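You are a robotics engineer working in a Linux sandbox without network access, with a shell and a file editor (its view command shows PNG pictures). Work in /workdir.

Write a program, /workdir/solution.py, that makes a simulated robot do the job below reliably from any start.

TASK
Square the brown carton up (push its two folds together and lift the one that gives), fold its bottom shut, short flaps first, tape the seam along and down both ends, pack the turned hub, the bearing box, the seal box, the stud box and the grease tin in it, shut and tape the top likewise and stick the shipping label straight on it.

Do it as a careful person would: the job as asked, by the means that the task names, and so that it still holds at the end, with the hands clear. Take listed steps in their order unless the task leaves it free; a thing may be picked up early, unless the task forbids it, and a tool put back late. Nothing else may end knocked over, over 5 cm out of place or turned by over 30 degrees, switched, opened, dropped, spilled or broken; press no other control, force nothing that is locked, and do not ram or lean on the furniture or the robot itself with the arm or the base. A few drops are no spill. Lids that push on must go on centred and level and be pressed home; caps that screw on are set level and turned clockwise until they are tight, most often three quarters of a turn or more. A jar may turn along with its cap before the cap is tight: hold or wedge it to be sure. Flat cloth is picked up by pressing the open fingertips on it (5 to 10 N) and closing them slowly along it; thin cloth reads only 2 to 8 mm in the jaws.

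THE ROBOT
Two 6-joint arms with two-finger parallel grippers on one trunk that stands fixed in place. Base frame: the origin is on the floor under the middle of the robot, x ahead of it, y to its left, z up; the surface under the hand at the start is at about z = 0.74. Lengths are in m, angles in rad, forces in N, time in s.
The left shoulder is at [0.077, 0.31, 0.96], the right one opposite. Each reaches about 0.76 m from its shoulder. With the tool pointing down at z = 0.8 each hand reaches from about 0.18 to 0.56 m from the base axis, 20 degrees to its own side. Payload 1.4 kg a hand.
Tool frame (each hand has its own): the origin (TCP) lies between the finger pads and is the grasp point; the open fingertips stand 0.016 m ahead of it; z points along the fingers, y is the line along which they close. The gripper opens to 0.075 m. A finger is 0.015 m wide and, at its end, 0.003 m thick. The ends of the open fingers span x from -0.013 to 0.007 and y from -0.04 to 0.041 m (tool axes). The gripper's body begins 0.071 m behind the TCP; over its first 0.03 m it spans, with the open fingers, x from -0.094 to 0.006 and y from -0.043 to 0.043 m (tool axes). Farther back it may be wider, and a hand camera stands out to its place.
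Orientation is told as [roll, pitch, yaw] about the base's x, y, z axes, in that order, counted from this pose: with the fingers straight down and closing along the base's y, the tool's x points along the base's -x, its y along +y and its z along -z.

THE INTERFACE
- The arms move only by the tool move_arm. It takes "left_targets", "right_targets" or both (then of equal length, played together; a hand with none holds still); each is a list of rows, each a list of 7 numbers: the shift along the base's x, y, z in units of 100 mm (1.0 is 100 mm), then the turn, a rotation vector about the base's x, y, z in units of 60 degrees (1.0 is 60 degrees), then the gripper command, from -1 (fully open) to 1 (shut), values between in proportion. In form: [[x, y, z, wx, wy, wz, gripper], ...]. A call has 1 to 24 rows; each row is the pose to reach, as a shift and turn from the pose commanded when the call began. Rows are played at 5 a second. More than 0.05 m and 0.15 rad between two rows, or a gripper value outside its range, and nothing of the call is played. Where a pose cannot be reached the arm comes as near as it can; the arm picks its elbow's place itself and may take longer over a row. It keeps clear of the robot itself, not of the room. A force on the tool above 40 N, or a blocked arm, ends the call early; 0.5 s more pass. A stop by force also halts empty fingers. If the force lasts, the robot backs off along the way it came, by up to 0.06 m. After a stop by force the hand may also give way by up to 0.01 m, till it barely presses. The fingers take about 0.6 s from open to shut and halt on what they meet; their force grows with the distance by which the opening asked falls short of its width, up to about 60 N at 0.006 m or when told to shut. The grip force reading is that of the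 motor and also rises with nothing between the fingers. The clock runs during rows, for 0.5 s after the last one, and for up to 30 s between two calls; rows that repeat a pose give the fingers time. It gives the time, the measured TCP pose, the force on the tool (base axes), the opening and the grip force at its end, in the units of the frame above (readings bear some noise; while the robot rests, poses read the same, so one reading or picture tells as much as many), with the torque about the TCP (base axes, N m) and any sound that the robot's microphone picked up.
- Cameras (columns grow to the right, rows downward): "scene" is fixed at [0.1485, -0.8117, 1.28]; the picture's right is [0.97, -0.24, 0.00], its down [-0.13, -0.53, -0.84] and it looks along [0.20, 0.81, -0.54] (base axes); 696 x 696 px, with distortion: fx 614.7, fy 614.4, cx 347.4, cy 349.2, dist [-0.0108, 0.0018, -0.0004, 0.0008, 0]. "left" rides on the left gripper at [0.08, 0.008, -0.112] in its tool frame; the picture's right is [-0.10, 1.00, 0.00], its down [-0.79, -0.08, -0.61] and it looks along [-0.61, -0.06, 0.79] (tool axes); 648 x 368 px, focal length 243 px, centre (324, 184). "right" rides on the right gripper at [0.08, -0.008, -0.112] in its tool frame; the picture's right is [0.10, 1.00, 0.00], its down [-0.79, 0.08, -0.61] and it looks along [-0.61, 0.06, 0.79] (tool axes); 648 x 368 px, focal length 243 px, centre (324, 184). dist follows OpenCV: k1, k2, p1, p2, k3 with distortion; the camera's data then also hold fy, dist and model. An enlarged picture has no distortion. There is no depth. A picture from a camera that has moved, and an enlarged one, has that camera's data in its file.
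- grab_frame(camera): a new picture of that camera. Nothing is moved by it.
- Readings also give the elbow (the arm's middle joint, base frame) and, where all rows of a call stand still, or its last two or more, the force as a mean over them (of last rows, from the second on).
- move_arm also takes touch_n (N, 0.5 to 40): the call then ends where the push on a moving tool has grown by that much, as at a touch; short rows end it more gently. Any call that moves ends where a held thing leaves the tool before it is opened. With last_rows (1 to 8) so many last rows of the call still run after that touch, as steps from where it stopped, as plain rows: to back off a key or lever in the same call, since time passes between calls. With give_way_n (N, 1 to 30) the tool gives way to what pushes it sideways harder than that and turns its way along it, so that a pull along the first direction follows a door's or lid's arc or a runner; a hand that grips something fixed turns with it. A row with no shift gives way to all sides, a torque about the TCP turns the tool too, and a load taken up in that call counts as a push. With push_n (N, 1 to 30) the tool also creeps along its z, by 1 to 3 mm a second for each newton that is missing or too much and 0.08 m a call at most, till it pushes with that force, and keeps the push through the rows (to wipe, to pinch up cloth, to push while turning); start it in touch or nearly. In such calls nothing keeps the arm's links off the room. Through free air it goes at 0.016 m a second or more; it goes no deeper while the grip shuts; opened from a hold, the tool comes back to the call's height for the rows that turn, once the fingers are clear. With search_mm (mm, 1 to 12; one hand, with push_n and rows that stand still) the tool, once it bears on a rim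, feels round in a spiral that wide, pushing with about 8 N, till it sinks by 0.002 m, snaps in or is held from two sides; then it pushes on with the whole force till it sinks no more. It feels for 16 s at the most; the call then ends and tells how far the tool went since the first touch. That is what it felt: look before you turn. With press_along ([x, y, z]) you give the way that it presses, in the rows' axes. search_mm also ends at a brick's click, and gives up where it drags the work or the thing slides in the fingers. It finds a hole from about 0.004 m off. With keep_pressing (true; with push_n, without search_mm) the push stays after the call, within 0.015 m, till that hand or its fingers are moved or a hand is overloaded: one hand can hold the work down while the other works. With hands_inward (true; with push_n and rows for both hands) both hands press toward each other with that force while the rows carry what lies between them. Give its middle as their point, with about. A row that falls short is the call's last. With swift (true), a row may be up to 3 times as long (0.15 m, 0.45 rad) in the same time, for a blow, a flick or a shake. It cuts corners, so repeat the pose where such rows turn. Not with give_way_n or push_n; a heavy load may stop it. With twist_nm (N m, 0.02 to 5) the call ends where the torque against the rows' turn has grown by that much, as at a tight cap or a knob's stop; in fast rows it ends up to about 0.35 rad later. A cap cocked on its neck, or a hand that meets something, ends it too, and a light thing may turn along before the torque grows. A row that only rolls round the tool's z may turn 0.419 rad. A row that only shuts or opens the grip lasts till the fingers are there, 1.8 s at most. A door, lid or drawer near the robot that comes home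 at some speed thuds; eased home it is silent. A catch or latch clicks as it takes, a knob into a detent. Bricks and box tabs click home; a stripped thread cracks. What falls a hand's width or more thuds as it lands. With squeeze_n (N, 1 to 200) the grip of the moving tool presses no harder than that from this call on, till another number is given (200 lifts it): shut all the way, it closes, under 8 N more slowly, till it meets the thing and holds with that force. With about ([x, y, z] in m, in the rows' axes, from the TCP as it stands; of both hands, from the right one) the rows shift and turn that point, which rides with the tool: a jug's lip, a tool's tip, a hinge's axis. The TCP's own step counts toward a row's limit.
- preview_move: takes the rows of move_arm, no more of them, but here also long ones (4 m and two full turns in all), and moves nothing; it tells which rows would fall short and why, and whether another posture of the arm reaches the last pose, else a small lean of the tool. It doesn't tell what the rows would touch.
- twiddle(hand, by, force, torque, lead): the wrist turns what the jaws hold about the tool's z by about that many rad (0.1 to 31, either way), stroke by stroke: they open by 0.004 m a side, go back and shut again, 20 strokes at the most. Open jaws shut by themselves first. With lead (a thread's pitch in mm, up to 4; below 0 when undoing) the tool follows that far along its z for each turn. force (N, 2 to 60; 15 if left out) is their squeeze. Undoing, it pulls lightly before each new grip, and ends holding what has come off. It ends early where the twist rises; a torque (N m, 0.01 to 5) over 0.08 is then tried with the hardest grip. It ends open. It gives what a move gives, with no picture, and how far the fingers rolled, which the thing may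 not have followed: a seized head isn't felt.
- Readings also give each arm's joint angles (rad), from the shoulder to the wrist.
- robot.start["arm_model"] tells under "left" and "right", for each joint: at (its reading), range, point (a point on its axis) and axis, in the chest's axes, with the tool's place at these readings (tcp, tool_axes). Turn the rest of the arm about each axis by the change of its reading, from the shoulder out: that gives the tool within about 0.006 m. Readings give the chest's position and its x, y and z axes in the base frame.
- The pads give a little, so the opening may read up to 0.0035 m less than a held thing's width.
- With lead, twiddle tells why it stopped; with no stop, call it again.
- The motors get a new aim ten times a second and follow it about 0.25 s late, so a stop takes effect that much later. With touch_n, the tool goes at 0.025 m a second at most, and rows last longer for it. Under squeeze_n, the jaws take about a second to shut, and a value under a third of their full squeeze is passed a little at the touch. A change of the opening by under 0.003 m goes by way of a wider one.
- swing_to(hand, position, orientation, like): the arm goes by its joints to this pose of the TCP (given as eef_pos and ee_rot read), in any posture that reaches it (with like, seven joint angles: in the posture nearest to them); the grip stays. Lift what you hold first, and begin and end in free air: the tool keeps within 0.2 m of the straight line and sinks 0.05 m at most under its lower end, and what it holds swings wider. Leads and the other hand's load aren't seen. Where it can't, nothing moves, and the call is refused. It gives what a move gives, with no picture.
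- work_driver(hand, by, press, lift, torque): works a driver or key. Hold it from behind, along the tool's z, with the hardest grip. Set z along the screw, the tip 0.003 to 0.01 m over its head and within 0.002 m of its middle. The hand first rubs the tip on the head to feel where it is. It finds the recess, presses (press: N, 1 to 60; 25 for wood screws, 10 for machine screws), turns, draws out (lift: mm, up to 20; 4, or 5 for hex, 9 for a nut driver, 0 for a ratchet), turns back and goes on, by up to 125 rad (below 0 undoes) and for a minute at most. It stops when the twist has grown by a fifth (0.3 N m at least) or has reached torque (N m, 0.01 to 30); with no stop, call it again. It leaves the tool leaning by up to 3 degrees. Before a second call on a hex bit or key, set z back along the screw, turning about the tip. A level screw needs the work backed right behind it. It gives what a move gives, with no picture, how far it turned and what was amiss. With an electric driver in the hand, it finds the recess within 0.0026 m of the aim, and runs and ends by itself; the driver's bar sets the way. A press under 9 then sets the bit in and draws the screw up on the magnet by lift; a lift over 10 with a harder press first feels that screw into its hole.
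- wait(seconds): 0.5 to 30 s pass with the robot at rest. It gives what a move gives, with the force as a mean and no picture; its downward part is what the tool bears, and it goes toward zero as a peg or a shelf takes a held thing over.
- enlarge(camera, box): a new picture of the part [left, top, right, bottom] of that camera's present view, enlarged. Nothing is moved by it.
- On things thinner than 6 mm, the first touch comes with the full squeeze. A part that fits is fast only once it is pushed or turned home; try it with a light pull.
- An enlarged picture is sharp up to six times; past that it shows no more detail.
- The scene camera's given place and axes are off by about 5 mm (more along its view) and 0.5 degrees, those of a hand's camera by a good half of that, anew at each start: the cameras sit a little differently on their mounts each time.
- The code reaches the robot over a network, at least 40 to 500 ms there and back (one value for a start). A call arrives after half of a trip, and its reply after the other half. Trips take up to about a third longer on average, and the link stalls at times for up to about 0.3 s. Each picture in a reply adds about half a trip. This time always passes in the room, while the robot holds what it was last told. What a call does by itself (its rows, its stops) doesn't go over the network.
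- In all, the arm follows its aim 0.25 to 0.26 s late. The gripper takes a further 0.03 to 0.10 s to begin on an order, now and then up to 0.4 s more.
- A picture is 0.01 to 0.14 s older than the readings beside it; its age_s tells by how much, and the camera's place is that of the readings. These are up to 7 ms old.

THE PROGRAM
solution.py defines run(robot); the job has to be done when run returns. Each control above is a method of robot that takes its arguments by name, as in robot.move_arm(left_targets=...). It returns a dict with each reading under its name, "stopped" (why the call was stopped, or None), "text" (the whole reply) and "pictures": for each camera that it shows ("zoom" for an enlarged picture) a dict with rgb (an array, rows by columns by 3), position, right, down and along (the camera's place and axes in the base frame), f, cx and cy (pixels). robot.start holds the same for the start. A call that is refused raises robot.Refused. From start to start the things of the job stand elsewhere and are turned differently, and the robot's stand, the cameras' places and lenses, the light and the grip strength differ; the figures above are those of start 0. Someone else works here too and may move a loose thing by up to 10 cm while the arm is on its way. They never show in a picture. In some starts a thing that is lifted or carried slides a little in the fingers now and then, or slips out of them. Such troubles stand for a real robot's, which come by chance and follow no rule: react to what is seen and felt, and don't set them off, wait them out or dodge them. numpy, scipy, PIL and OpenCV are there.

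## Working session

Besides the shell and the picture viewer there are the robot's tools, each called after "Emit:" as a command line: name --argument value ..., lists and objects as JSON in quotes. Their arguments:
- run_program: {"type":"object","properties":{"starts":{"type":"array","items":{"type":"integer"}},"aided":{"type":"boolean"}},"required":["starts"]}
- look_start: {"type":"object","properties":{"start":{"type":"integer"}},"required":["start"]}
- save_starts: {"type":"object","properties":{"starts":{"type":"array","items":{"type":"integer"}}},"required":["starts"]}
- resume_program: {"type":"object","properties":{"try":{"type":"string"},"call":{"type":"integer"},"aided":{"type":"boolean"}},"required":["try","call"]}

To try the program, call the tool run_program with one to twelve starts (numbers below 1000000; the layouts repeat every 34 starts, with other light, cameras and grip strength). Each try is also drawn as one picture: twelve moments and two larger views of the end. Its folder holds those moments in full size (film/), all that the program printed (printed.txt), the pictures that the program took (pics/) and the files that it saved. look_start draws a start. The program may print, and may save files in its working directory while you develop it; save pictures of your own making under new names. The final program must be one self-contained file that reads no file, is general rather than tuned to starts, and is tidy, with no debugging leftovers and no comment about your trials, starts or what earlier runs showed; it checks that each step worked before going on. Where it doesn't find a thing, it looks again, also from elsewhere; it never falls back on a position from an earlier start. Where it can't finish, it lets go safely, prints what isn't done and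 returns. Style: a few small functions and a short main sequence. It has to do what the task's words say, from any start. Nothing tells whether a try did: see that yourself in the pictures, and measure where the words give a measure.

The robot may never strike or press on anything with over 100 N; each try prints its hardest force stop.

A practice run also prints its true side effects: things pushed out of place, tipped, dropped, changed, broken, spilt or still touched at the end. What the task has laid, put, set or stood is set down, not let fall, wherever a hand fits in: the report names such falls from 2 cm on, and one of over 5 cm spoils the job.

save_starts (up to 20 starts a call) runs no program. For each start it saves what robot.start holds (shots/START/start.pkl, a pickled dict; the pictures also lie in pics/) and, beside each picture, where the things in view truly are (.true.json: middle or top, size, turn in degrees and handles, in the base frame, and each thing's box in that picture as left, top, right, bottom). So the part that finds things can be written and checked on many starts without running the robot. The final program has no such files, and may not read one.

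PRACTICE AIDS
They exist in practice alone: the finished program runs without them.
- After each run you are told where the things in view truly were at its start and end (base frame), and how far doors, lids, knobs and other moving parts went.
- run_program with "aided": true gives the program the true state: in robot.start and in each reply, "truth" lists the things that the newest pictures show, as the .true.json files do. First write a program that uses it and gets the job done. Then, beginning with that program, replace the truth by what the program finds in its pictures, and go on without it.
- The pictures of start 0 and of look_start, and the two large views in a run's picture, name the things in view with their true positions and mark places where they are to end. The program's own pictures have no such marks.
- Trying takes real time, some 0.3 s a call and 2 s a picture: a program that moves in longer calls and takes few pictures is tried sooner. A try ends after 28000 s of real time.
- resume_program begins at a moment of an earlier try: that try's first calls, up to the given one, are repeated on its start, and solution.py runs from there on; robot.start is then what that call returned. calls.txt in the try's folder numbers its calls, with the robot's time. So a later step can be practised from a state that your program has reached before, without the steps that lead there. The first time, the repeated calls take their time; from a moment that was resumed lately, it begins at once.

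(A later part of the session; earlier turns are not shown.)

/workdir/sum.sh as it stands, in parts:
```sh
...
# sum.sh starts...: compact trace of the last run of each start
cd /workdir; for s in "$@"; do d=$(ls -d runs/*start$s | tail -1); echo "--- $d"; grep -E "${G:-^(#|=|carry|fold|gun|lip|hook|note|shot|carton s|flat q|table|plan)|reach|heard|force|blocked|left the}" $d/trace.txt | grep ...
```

```bash
cd /workdir; cat dev/look.py; sed -n 1,229p dev/eyes.py
```

```text
def ring(radius, z, count=8):
    return np.array([ORIGIN(radius * c, radius * s, z) for s, c in map(sincos, np.arange(count) * 360 / count)])


def inside(solids):
    """A few points well within each solid, with its colour."""
    few = lambda points: points[::2] if len(points) == 8 else points[1::6]
    return [(0.7 * few(points) + 0.3 * points.mean(axis=0), colour) for points, colour in solids]


def coloured(views, points, colour):
    """How surely these points have a colour, by all views that show them."""
    total = seen = 0.0
    for view in views:
        weight = view.sees(points)
        total, seen = total + weight * sample(view.share(colour), view.project(points)), seen + weight
    return total / (seen + 0.3)


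def search(views, probes, places, headings):
    """The spot, of these places and headings, at which most probes (points and their colour) are right, and its score."""
    scores = [np.mean([np.log(0.05 + coloured(views, places[:, None] + (points - ORIGIN.at) @ turn(Z, way).T, colour).mean(axis=1))
                       for points, colour in probes], axis=0) for way in headings]
    k, j = np.unravel_index(np.argmax(scores), np.shape(scores))
    return Spot(places[j], headings[k]), float(np.exp(scores[k][j]))


def around(spot, reach, step):
    """Places on the table round a spot."""
    shifts = np.arange(-round(reach / step), round(reach / step) + 1) * step
    return spot.at + np.array([(x, y, 0) for x in shifts for y in shifts if np.hypot(x, y) <= reach + step / 2])


def table_places(step):
    return np.array([(x, y, TABLE) for x in np.arange(0.2, 0.78, step) for y in np.arange(-0.8, 0.52, step)])


def clear_of(places, blocks):
    """The places that lie on none of these blocks."""
    for at, R, half in blocks:
        places = places[(np.abs((places - at) @ R)[:, :2] > half[:2] + 0.015).any(axis=1)]
    return places


def find(views, probes, solids, places, headings, turns=(0,)):
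    """Where a thing stands: its colours lead to it and its outline has to fit. None if it is not seen."""
    for _ in range(4):
        start, score = search(views, probes, places, headings)
        start, score = search(views, probes, around(start, 0.012, 0.004), start.heading + vec(-7, 0, 7)[:len(headings)])
        found = max((fit(views, lambda x: solids(Spot(x, x[2])), vec(*start.at[:2], start.heading + by),
                         vec(0.02, 0.02, 20), (10, 6, 4, 3, 3)) for by in turns), key=lambda found: found.quality)
        log('find', found.numbers, 'score %.2f q %.2f' % (score, found.quality))  # DEV
        if score > 0.35 and found.quality > 0.4:
            return Spot(found.numbers, found.numbers[2])
        places = clear_of(places, [start.block((0.03, 0.03, 0.03))])
    return None


def find_good(views, name, places):
    height = GOODS[name][2]
    rim = ring(0.015, height) if name in ROUND else np.vstack([ring(0.026, height), ring(0.024, 0.006)])
    probes = [(rim, PAINT[name]), (ring(0.014, height), 'thing')] + [(ring(0.045, 0), 'table')] * (name == 'turned hub')
    turns = [0] if name in ROUND else range(0, 180 if name == 'stud box' else 90, 30)
    return find(views, probes, lambda spot: good_solids(name, spot), places, [0], turns)


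def find_gun(views, places, headings):
    probes = inside(lying_gun(ORIGIN))[1::2] + [(ring(0.046, 0.054) + (0.037, 0.0085, 0), 'brown')]
    return find(views, probes, lying_gun, places, headings)


def find_label(views, places, headings):
    paper = np.array([ORIGIN(u, v, LABEL_HEIGHT) for u in (-0.04, 0.0, 0.04) for v in (-0.024, 0.024)])
    beside = np.array([ORIGIN(u, v, 0.07) for u, v in ((0, -0.043), (0, 0.043), (0.04, -0.043), (0.04, 0.043), (0.065, 0))])
    return find(views, [(paper, 'white'), (beside, 'dark')], label_solids, places, headings)


def free_table(views, flat, things):
    """The least and greatest x and y of the table in front of the leaflet."""
    xs, ys = np.arange(0.15, 0.85, 0.004), np.arange(-0.95, 0.65, 0.01)
    places = np.array([[(x, y, TABLE) for y in ys] for x in xs])
    bare = np.all([(np.abs((places - at) @ R)[..., :2] > half[:2] + 0.01).any(axis=2) for at, R, half in things], axis=0)
    blue, near = coloured(views, places, 'table'), bare & (np.abs(ys - flat.at[1] - 0.05) < 0.35)
    rows = (blue * near).sum(axis=1) / near.sum(axis=1)
    edge = xs[np.argmax(rows[3:] - rows[:-3]) + 2]
    white = ((coloured(views, places, 'white') > 0.5) & near).sum(axis=1)
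    sides = ys[blue[(xs > edge) & (xs < edge + 0.3)].mean(axis=0) > 0.3]
    return vec(edge, sides.min()), vec(min(xs[(white > 5) & (xs > edge + 0.25)], default=0.85), sides.max())


def within(places, low, high):
    return places[((places[:, :2] > low) & (places[:, :2] < high)).all(axis=1)]


def find_flat(views):
    """The flat carton, and what its outline tells of the cameras' errors."""
    flat = flat_carton(ORIGIN)._replace(spot=ORIGIN)
    spot, _ = search(views, [(np.vstack([points for points, _ in inside(flat.solids())])[::2], 'brown')],
                     table_places(0.025), range(-135, -44, 15))
    found = fit(views, lambda x: flat._replace(spot=Spot(x, x[2])).solids(), vec(*spot.at[:2], spot.heading),
                vec(0.03, 0.03, 15), (36, 26, 18, 12, 8, 5, 3, 3), CAMERA_DOUBT)
    return flat._replace(spot=Spot(found.numbers, found.numbers[2])), found


def fit_carton(views, carton, loose=True):
    """The carton adjusted to the pictures, and the share of its outline that they show."""
    made = lambda x: carton._replace(spot=Spot(x, x[2]), wall=max(x[3], 0.5), flaps=np.r_[x[4:], carton.flaps[4:]])
    found = fit(views, lambda x: made(x).solids(), vec(*carton.spot.at[:2], carton.spot.heading, carton.wall, *carton.flaps[:4]),
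                vec(0.02, 0.02, 10, 10, *np.where(loose * carton.standing, [20] * 4, 1.5)), (24, 16, 10, 6, 4, 3))
    return made(found.numbers), found.quality


def find_carton(views, guesses, loose):
    """The guess that fits best; if none does, the carton is sought farther afield. None if it is not seen."""
    carton, quality = max((fit_carton(views, guess, loose) for guess in guesses), key=lambda found: found[1])
    log('carton q %.2f' % quality)  # DEV
    if quality < 0.6:
        points = np.vstack([points for points, _ in inside(carton._replace(spot=ORIGIN).solids())])[::2]
        spot = search(views, [(points, 'brown')], around(guesses[0].spot, 0.13, 0.015),
                      guesses[0].spot.heading + np.arange(-30, 31, 10))[0]
        carton, quality = max([(carton, quality)] + [fit_carton(views, guess._replace(spot=spot), loose) for guess in guesses]
                              + [fit_carton(views, guess) for guess in guesses[0].variants()],
                              key=lambda found: found[1])
        log('carton sought q %.2f' % quality)  # DEV
    return carton if quality > 0.45 else None


def fit_label(views, guess, z, droop, doubt):
    """The spot of a loose label whose near end is at a height, and the share of its outline that the views show."""
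    def sheet(x):
        spot = Spot(x, x[2])
        R = spot.R @ turn(Y, x[4])
        return [(cuboid(Block(spot(-0.035, 0, x[3]) + 0.035 * R[:, 0], R, vec(0.05, 0.032, 0.0003))), 'white')]
    found = fit(views, sheet, vec(*guess.at[:2], guess.heading, z, droop), vec(0.008, 0.008, 8, 0.003, doubt), (28, 18, 10, 6, 4, 3))
    return Spot(found.numbers, found.numbers[2]), found.quality


def taped_share(views, points, normal, across):
    """The share of these points of the carton at which a strip is redder than the card to both sides of it."""
    best = np.zeros(len(points))
    for view in views:
        band = lambda offsets: points[:, None] + np.outer(offsets, across)
        red = lambda offsets: sample(view.tint[..., 0], view.project(band(offsets))).mean(axis=1)
        seen = view.sees(band((-0.04, 0, 0.04))).min(axis=1) * (unit(view.at - points[0]) @ normal > 0.15)
        best = np.maximum(best, seen * np.min([red(side * vec(0.005, 0.01)) - red(side * vec(0.04, 0.05)) for side in (1, -1)], axis=0))
    log('note tape', (100 * best).round().astype(int))  # DEV
    return np.mean(best > 0.03)
TABLE_TINT = vec(-0.185, 0.225)
Fit = namedtuple('Fit', 'numbers spread quality errors moves')
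CAMERA_DOUBT = np.r_[np.tile([0.012, 0.015, 0.02, 0.04, 0.03, 0.05] + [0.003] * 3 + [0.0015] * 3 + [0.004] * 3, 2), [0.006] * 3, [0.009] * 3]
CUBE = np.array([(x, y, z) for x in (-1, 1) for y in (-1, 1) for z in (-1, 1)], float)
BALL = np.array([v / np.linalg.norm(v) for v in np.mgrid[-1:2, -1:2, -1:2].reshape(3, -1).T if v.any()])
FINGER = np.array([(0.008, -0.002, 0.019), (-0.012, -0.002, 0.019), (0.008, 0.005, 0.019), (0.008, -0.002, -0.07),
                   (0.008, 0.028, -0.05), (-0.075, -0.002, -0.065), (-0.075, 0.03, -0.065)])
PALM = Block(vec(-0.044, 0, -0.085), np.eye(3), vec(0.052, 0.056, 0.018))


def ramp(value, low, high):
    return np.clip((value - low) / (high - low), 0, 1)


def cuboid(block):
    return block.at + (CUBE * block.half) @ block.R.T


def drum(spot, radius, low, high, u=0.0, v=0.0):
    """The corners of an upright cylinder."""
    return np.array([spot(u + radius * c, v + radius * s, z) for s, c in map(sincos, range(0, 360, 20)) for z in (low, high)])


class View(Camera):
    """A picture sorted by colour, with the part that the robot leaves open and the ways its camera may be off."""

    def __init__(self, picture, pivot, basis, doubt):
        super().__init__(picture)
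        self.pivot, self.basis, self.doubt = pivot, basis, np.repeat(doubt, 3)
        logs = np.log(cv2.GaussianBlur(self.rgb.astype(np.float32), (0, 0), 0.6) + 4)
        self.light, tint = logs.mean(axis=2), logs[..., ::2] - logs[..., 1:2]
        bluish = (np.abs(tint - TABLE_TINT) < 0.11).all(axis=2) & (self.light > 3.8)
        if bluish.mean() > 0.02:
            tint = tint + TABLE_TINT - np.median(tint[bluish], axis=0)
        self.light -= np.median(self.light[bluish]) if bluish.mean() > 0.02 else 4.6
        self.tint, self.maps, self.open = tint, {}, np.pad(np.ones_like(self.light)[3:-3, 3:-3], 3)

    def hide(self, points):
        """Leave out what lies behind the hull of these points."""
        points = points[(points - self.at) @ self.R[:, 2] > 0.02]
        if len(points) > 2:
            cv2.fillConvexPoly(self.open, cv2.convexHull(self.project(points).astype(np.int32)), 0)

    def share(self, colour):
        """How surely each pixel has this colour."""
        if colour not in self.maps:
            self.maps[colour] = COLOURS[colour](*np.moveaxis(self.tint, 2, 0), self.light).astype(np.float32)
        return self.maps[colour]

    def sees(self, points):
        return sample(self.open, self.project(points)) * ((points - self.at) @ self.R[:, 2] > 0.03)

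    def moved(self, by):
        view, R = copy(self), Rot.from_rotvec(by[3:]).as_matrix()
        view.at, view.R, view.pivot = self.pivot + R @ (self.at - self.pivot) + by[:3], R @ self.R, self.pivot + by[:3]
        return view


def hued(hue, spread, strength):
    def share(red, blue, light):
        off = np.abs((np.degrees(np.arctan2(blue, red)) - hue + 180) % 360 - 180)
        return ramp(off, spread + 6, spread - 6) * ramp(np.hypot(red, blue), 0.6 * strength, 1.4 * strength)
    return share


def table_like(red, blue, light):
    return ramp(np.hypot(red - 1.1 * TABLE_TINT[0], blue - 1.1 * TABLE_TINT[1]), 0.24, 0.12)


COLOURS = {'brown': hued(-52, 22, 0.18), 'red': hued(-5, 20, 0.45), 'yellow': hued(-80, 10, 0.5),
           'green': hued(-145, 25, 0.3), 'blue': hued(130, 20, 0.58), 'table': table_like,
           'thing': lambda *pixel: 1 - table_like(*pixel),
           'white': lambda red, blue, light: ramp(np.hypot(red, blue), 0.22, 0.12) * ramp(light, 0.15, 0.5),
           'grey': lambda red, blue, light: ramp(np.hypot(red, blue), 0.2, 0.1) * ramp(light, -0.7, -0.4),
           'dark': lambda red, blue, light: ramp(light, -0.05, -0.4)}


def first_hits(eye, rays, hulls):
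    """Which hull each ray meets first (-1 for none), and how far along it."""
    depths = np.full((len(hulls) + 1, len(rays)), 1e3)
    for k, hull in enumerate(hulls):
        slope = rays @ hull.equations[:, :3].T + 1e-12
        depth = -(hull.equations @ np.r_[eye, 1]) / slope
        enter, leave = np.where(slope < 0, depth, 0).max(axis=1), np.where(slope > 0, depth, 1e3).min(axis=1)
        depths[k + 1] = np.where(np.maximum(enter, 0) < leave, enter, 2e3)
    return depths.argmin(axis=0) - 1, depths.min(axis=0)


def contour(view, solids, hulls, spacing=0.006):
    """Points on the visible outlines of solids: as mixes of all corners, with pixel, normal and what lies to each side."""
    corners = np.vstack([points for points, _ in solids])
    rows, first = [], 0
    for k, hull in enumerate(hulls):
        front = hull.equations @ np.r_[view.at, 1] > 0
        for face, side in zip(*np.nonzero(front[:, None] & ~front[hull.neighbors])):
            i, j = np.delete(hull.simplices[face], side) + first
            if np.cross(corners[i] - view.at, corners[j] - view.at) @ (hull.points.mean(axis=0) - view.at) < 0:
                i, j = j, i
            count = int(np.linalg.norm(corners[i] - corners[j]) / spacing + 0.3)
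            rows += [(k, i, j, (step + 0.5) / count) for step in range(count)]
        first += len(hull.points)
    own, i, j, part = np.reshape(rows, (-1, 4)).T
    mix = np.eye(len(corners))[i.astype(int)] * (1 - part[:, None]) + np.eye(len(corners))[j.astype(int)] * part[:, None]
    points = mix @ corners
    pixel = view.project(points)
    along = view.project(points + 0.01 * (corners[j.astype(int)] - corners[i.astype(int)])) - pixel
    normal = along[:, ::-1] * (1, -1) / (np.linalg.norm(along, axis=1, keepdims=True) + 1e-9)
    seen = view.sees(points) > 0.5
    if not seen.any():
        return mix[seen], pixel[seen], normal[seen], own[seen], own[seen]
    mix, pixel, normal, own = mix[seen], pixel[seen], normal[seen], own[seen]
    inner, near = first_hits(view.at, view.rays(pixel - 0.05 * normal), hulls)
    outer, far = first_hits(view.at, view.rays(pixel + 2.5 * normal), hulls)
    colours = np.array([colour for _, colour in solids] + ['none'])
    seen = (inner == own) & (far > near + np.where(colours[inner] == colours[outer], 0.012, -0.001))
    return mix[seen], pixel[seen], normal[seen], inner[seen], outer[seen]


def sample(image, pixels):
    return map_coordinates(image, (pixels[..., 1], pixels[..., 0]), order=1, mode='nearest', prefilter=False)


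def find_edges(view, solids, hulls, reach):
    """For points on the outlines, where the picture has the edge that belongs there, and how clearly."""
    mix, pixel, normal, inner, outer = contour(view, solids, hulls)
    if not len(mix):
        return mix, pixel, normal, np.zeros(0)
    steps = np.arange(-reach - 3, reach + 3.1, 0.5)
    lines = pixel[:, None] + steps[:, None] * normal[:, None]
    drop = lambda values: uniform_filter1d(values[:, :-6] - values[:, 6:], 5, axis=1)
    colours = np.array([colour for _, colour in solids] + ['none'])
    clear = 0.6 * ramp(np.abs(drop(sample(view.light, lines))), 0.03, 0.3) * (reach < 7)
    for colour in set(colours[inner]):
        outline = (colours[inner] == colour) & (colours[outer] != colour)
        if outline.any():
            clear[outline] = drop(sample(view.share(colour), lines[outline]))
    clear, steps = clear * sample(view.open, lines)[:, 3:-3], steps[3:-3]
    best = (clear * (1 - 0.35 * np.abs(steps / reach))).argmax(axis=1)
    peak = np.maximum(clear - 0.7 * clear[np.arange(len(best)), best, None], 0) * (np.abs(steps - steps[best, None]) < 2.6)
    offset = peak @ steps / (peak.sum(axis=1) + 1e-9)
    return mix, pixel + offset[:, None] * normal, normal, ramp(clear[np.arange(len(best)), best], 0.15, 0.6)


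def fit(views, model, guess, doubt, reaches=(20, 12, 6, 4, 3), shared=0.0):
    """Adjust a model's numbers, and the cameras, till its outlines lie on the edges in the pictures.

    Gives the numbers, their spread, the share of the outline that was found and the cameras' shared errors."""
    count = len(guess)
    lift = np.hstack([np.vstack([view.basis for view in views]) * shared,
                      np.diag(np.concatenate([view.doubt for view in views]))]).reshape(len(views), 6, -1)
    x = np.zeros(count + lift.shape[2])
    for reach in reaches:
        numbers, moves = guess + doubt * x[:count], lift @ x[count:]
        solids = model(numbers)
        hulls = [ConvexHull(points) for points, _ in solids]
        edges = [find_edges(view.moved(move), solids, hulls, reach) for view, move in zip(views, moves)]
        clear = np.concatenate([edge[3] for edge in edges])

        def misses(solids, moves):
            corners = np.vstack([points for points, _ in solids])
            return np.concatenate([((view.moved(move).project(mix @ corners) - found) * normal).sum(axis=1)
                                   for view, move, (mix, found, normal, _) in zip(views, moves, edges)])

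        miss = misses(solids, moves)
        by_number = [(misses(model(numbers + step), moves) - miss) * 100 for step in np.diag(doubt) / 100]
        by_move = [(misses(solids, moves + step) - miss) * 1e4 for step in np.eye(6) / 1e4]
        by_move = np.einsum('kn,nkj->jn', by_move, np.repeat(lift, [len(edge[3]) for edge in edges], axis=0))
        slope, step = np.vstack([*by_number, by_move]), np.zeros(len(x))
        for width in np.geomspace(reach, reach / 4, 6):
            weight = clear / (1 + ((miss + step @ slope) / width) ** 2) ** 2 / (2 + reach ** 2 / 4)
            spread = np.linalg.inv((slope * weight) @ slope.T + np.eye(len(x)))
            step = -spread @ ((slope * weight) @ miss + x)
        x = x + step
    slack = [max(2, 0.002 * view.K[0, 0] / np.linalg.norm(solids[0][0][0] - view.at)) for view in views]
    found = clear * (np.abs(miss + step @ slope) < np.repeat(slack, [len(edge[3]) for edge in edges]))
    return Fit(guess + doubt * x[:count], doubt * np.sqrt(np.diag(spread)[:count]), found.sum() / (len(found) + 10),
               shared * x[count:count + len(CAMERA_DOUBT)], lift @ x[count:])


class Eyes:
    """The three cameras, with what is known of their errors: each arm's joints and mount, and the fixed one's place."""

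    def __init__(self, robot, arms):
        self.robot, self.arms, self.errors = robot, arms, np.zeros(len(CAMERA_DOUBT))
        self.usual = {arm: arm.levers(arm.solve(vec(0.38, arm.shoulder[1] / 2, 0.88), facing(0, 10))[0])[0] for arm in arms}
        self.scene = Camera(robot.start['pictures']['scene'])

    def view(self, picture, holder=None):
        basis, at = np.zeros((6, len(self.errors))), np.array(picture['position'], float)
        if holder:
            (pivot, R), (shifts, turns), none = holder.told, holder.levers(holder.q), np.zeros((3, 3))
            first = 15 * self.arms.index(holder)
            basis[:, first:first + 15] = np.block([[shifts - self.usual[holder], np.eye(3), R, np.cross(R.T, pivot - at).T],
                                                   [turns, none, none, R]])
            view = View(picture, pivot, basis, vec(0.0015, 0.006) * (1 + 0.5 * holder.load[0] + 0.3 * np.linalg.norm(holder.aim.push)))
            for side in (1, -1):
                view.hide(pivot + (FINGER * (1, side, 1) + side * holder.width / 2 * Y) @ R.T)
            view.hide(pivot + cuboid(PALM) @ R.T)
        else:
            basis[:, 30:] = np.eye(6)
            view = View(picture, at, basis, (0.0005, 0.0005))
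        view = view.moved(basis @ self.errors)
        for arm in self.arms:
            balls = arm.held if arm is holder else arm.balls(arm.q, jaws(arm.width))
            for ball in np.c_[arm.p + balls[:, :3] @ arm.R.T, balls[:, 3]] if arm is holder else balls:
                view.hide(ball[:3] + 1.1 * ball[3] * BALL)
        return view

    def hand(self, arm):
        return self.view(self.robot.grab_frame(camera=arm.name)['pictures'][arm.name], arm)

    def fixed(self):
        return self.view(self.robot.grab_frame(camera='scene')['pictures']['scene'])

    def close_up(self, at, size=0.5):
        """The fixed camera's view of a place, enlarged."""
        whole = vec(*self.scene.rgb.shape[1::-1])
        half = np.minimum(whole / whole.max() * size / 2 * self.scene.K[0, 0] / np.linalg.norm(at - self.scene.at), whole / 2)
        middle = np.clip(self.scene.project(at), half, whole - half)
        box = [int(v) for v in (*(middle - half), *(middle + half))]
        return self.view(self.robot.enlarge(camera='scene', box=box)['pictures']['zoom'])

    def learn(self, errors, views):
        """Take over newly found errors; gives the views set right."""
        self.errors = self.errors + errors
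        for k, arm in enumerate(self.arms):
            arm.offset = self.errors[15 * k:15 * k + 6]
            arm.shift = self.errors[15 * k + 6:15 * k + 9] - self.usual[arm] @ arm.offset
        return [view.moved(view.basis @ errors) for view in views]
```

```bash
cd /workdir; d=$(ls -d runs/059*start75); awk '/^===== long/,/^===== tape/' $d/trace.txt | sed -E 's/np.float64//g' | cut -c1-170
```

```text
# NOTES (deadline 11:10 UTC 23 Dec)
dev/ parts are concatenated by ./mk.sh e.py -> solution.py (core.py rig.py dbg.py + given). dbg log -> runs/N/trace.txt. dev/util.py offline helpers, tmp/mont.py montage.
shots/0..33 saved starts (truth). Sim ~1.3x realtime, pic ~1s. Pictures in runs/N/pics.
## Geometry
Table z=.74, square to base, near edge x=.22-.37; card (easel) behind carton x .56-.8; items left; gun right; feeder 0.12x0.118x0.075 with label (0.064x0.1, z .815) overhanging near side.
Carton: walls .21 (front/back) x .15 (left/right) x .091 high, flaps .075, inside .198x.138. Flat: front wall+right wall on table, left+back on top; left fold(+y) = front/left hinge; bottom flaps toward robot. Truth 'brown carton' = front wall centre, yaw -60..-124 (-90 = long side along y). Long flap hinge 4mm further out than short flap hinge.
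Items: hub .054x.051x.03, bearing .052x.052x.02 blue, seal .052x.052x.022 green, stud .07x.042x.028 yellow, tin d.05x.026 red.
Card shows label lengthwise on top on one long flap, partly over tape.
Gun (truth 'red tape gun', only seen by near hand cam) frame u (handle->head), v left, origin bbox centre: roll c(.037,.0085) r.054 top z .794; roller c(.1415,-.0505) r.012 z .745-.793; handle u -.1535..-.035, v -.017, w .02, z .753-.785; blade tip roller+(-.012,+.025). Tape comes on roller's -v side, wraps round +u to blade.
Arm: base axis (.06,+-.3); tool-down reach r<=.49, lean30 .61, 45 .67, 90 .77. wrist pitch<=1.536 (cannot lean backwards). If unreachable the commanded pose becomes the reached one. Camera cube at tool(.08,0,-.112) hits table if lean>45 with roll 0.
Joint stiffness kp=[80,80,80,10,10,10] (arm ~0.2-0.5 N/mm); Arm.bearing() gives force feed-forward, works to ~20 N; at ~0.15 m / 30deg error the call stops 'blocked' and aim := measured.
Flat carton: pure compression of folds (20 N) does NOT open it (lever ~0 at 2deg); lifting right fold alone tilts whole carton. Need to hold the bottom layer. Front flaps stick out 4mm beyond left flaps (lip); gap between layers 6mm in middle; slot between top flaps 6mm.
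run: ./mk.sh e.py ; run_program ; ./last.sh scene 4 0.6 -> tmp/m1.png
SQUARING WORKS (runs/012_start7): left shut tip facing(0,30,-90) 7mm over table, advance against flap edge, press 10 N on front-flap lip (z after press ~= table reading if on lip, +8mm if on top); right shut tip facing(45,20) pushes fold 3-4 N and lifts by friction on arc r=.15.
Gun weighs ~4.2 N (sags arm 40 mm), grip at u=-.055 w21.7 holds. start_no() in dbg lets one run_program call run several variants (start+34k = same layout).
===== long t=297.30 cpu 18 18:53:05
carry [(0, 65, 0), (77.81499282811865, 60, -45)] 0.10
R t300 at 464,-309,862 e -1,0,1 d 0,0,0 F 0,0,1 w0.0 c6/1 
L t303 at 379,-42,863 e -1,0,1 d 0,0,0 F 0,0,1 w60.1 c9/2 
carton q 0.75
## 234 0.422,-0.172,-73 w88 [ 1 88 -5 89] err 3,4,-1 lbf=91 lw=88 rbf=89
L t305 at 383,-51,860 e -2,2,-2 d 0,0,0 F -1,1,1 w60.1 c12/2 
R t305 at 458,-290,855 e -1,1,-6 d 0,1,0 F 2,-2,-1 w0.0 c4/1 
L t306 at 385,-53,862 e 0,0,1 d 0,0,0 F 0,1,0 w60.1 c11/2 
R t306 at 459,-291,860 e 0,0,-1 d 0,0,0 F 1,-1,0 w0.0 c3/1 
L t308 at 390,-71,863 e 0,1,2 d 0,0,0 F -2,6,-1 w60.3 c33/6 
R t308 at 458,-278,863 e 5,-6,1 d -1,-1,0 F 2,-6,0 w0.0 c29/5 
L t313 at 362,-129,865 e 0,1,4 d 0,0,0 F -5,6,2 w60.3 c34/8 
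R t313 at 525,-277,874 e 7,-6,13 d -1,-3,0 F 2,-4,2 w0.0 c35/7 
shot 239 down lbf=91 lw=87 rbf=88
L t315 at 338,-107,859 e 2,0,-2 d 0,0,0 F 2,-2,0 w59.9 c16/4 
R t315 at 546,-294,867 e 2,0,5 d 0,-1,0 F -1,2,0 w0.0 c5/1 
carton q 0.60
## 243 0.445,-0.205,-40 w86 [ 6 85 -2 89] err 3,0,-0 lbf=91 lw=87 rbf=88
fold [((45, 55, -20), 0.06), ((35, 45, 0), 0.06)]
R t320 at 369,-295,946 e 1,0,3 d 0,0,0 F 1,0,0 w0.0 c7/1 
L t326 at 514,-124,1019 e -1,-1,2 d 0,0,0 F -3,2,-2 w0.0 c6/1 
carton q 0.61
## 249 0.446,-0.205,-40 w86 [ 5 85 -3 89] err 3,1,-0 lbf=91 lw=87 rbf=88
L t328 at 512,-124,963 e -2,1,-2 d 1,0,0 F 0,0,1 w0.0 c10/2 
R t328 at 379,-285,938 e 1,0,3 d 0,0,0 F -2,-1,-1 w0.0 c7/1 
L t329 at 513,-125,967 e -1,0,2 d 0,0,0 F -3,0,-2 w0.0 c7/2 
R t329 at 377,-284,935 e -1,1,-1 d 0,0,0 F -1,-1,1 w0.0 c6/1 
L t330 at 514,-125,968 e 0,0,3 d 0,0,0 F -1,0,0 w0.0 c6/2 
L t330 at 515,-125,968 e 1,0,3 d 0,0,0 F 0,0,0 w0.0 c5/2 
L t332 at 498,-143,963 e 1,1,-8 d 0,1,0 F 2,2,0 w0.0 c25/3 
R t332 at 393,-265,934 e 0,1,-2 d 1,0,0 F 0,-3,1 w0.0 c8/2 
L t334 at 474,-177,982 e 1,-5,12 d -3,-1,-1 F 3,4,0 w0.0 c45/6 
R t334 at 394,-264,934 e 0,2,-1 d 1,0,0 F -2,-4,0 w0.0 c18/5 
note 21 6 r0.077
L t336 at 457,-197,960 e -4,-11,3 d -2,-1,-2 F 2,4,2 w0.0 c42/6 
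R t336 at 394,-264,934 e 0,2,-1 d 1,0,0 F -4,-4,0 w0.0 c19/5 
note 48 6 r0.074
L t338 at 438,-197,931 e -5,-8,-1 d -2,0,-1 F 1,1,2 w0.0 c42/6 
R t338 at 394,-263,934 e 0,3,-1 d 1,0,0 F -2,-1,0 w0.0 c13/4 
note 74 6 r0.074
L t339 at 436,-192,917 e 2,-13,6 d -3,-1,-1 F 4,-4,8 w0.0 c61/10 
R t339 at 394,-262,934 e 0,3,-1 d 0,0,0 F 0,-1,0 w0.0 c5/2 
note 85 7 r0.073
L t341 at 438,-187,913 e 0,-12,2 d -2,-1,-1 F -1,-1,11 w0.0 c98/17 
R t341 at 380,-280,966 e 0,1,-2 d 0,0,0 F -1,0,0 w0.0 c4/1 
R t343 at 410,-244,968 e 0,2,-2 d 1,0,0 F -4,-4,-1 w0.0 c25/6 
L t343 at 436,-188,913 e -3,-14,3 d -2,-1,-2 F 2,3,10 w0.0 c96/16 
note 26 6 r0.064
R t345 at 425,-225,956 e 1,5,3 d 1,-1,0 F -3,-4,4 w0.0 c19/4 
L t345 at 437,-187,913 e -2,-13,3 d -2,-1,-2 F 2,1,12 w0.0 c97/16 
note 48 6 r0.069
R t346 at 434,-215,939 e -7,14,6 d 3,1,1 F -4,-1,8 w0.0 c25/4 
L t346 at 437,-187,913 e -2,-12,3 d -2,-1,-2 F 2,0,12 w0.0 c97/16 
note 67 6 r0.071
R t348 at 438,-215,936 e -15,19,24 d 5,1,0 F -6,-2,15 w0.0 c48/6 
L t348 at 440,-183,912 e 2,-9,2 d -2,-1,-1 F 0,2,10 w0.0 c96/16 
note 69 7 r0.069
R t349 at 439,-212,935 e -17,19,24 d 5,3,0 F -7,-2,17 w0.0 c54/7 
L t349 at 441,-182,912 e 3,-8,2 d -2,-1,-1 F 2,2,12 w0.0 c96/16 
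note 70 9 r0.070
R t350 at 439,-212,935 e -18,19,24 d 5,3,0 F -6,-2,20 w0.0 c59/8 
L t350 at 441,-182,912 e 2,-7,1 d -2,-1,-1 F 2,4,10 w0.0 c96/16 
note 70 11 r0.071
R t351 at 439,-211,935 e -18,19,24 d 5,2,0 F -6,-2,20 w0.0 c61/8 
L t351 at 441,-182,912 e 2,-8,1 d -2,-1,-1 F 2,4,11 w0.0 c97/16 
note 70 12 r0.071
R t352 at 439,-211,935 e -18,19,24 d 5,2,0 F -6,-2,19 w0.0 c61/8 
L t352 at 441,-182,912 e 2,-8,1 d -2,-1,-1 F 1,3,11 w0.0 c97/16 
note 70 12 r0.071
R t353 at 439,-211,935 e -18,19,24 d 5,3,0 F -6,-2,19 w0.0 c61/8 
L t353 at 441,-182,912 e 3,-7,2 d -2,-1,-1 F 3,3,11 w0.0 c97/16 
note 70 12 r0.071
shot 272 folded bbf=90 btf=11 fbf=64 lbf=91 lw=92 rbf=90
L t361 at 473,-174,997 e 1,-1,-7 d 0,0,0 F -1,2,-2 w0.0 c12/3 
R t361 at 418,-235,999 e 0,2,-5 d 0,0,0 F -2,0,-1 w0.0 c3/1 
carton q 0.66
## 276 0.450,-0.195,-38 w85 [32 85 51 89] err 3,0,-0 bbf=53 fbf=38 lbf=91 lw=87 rbf=89
===== tape t=363.30 cpu 20 18:54:03
```

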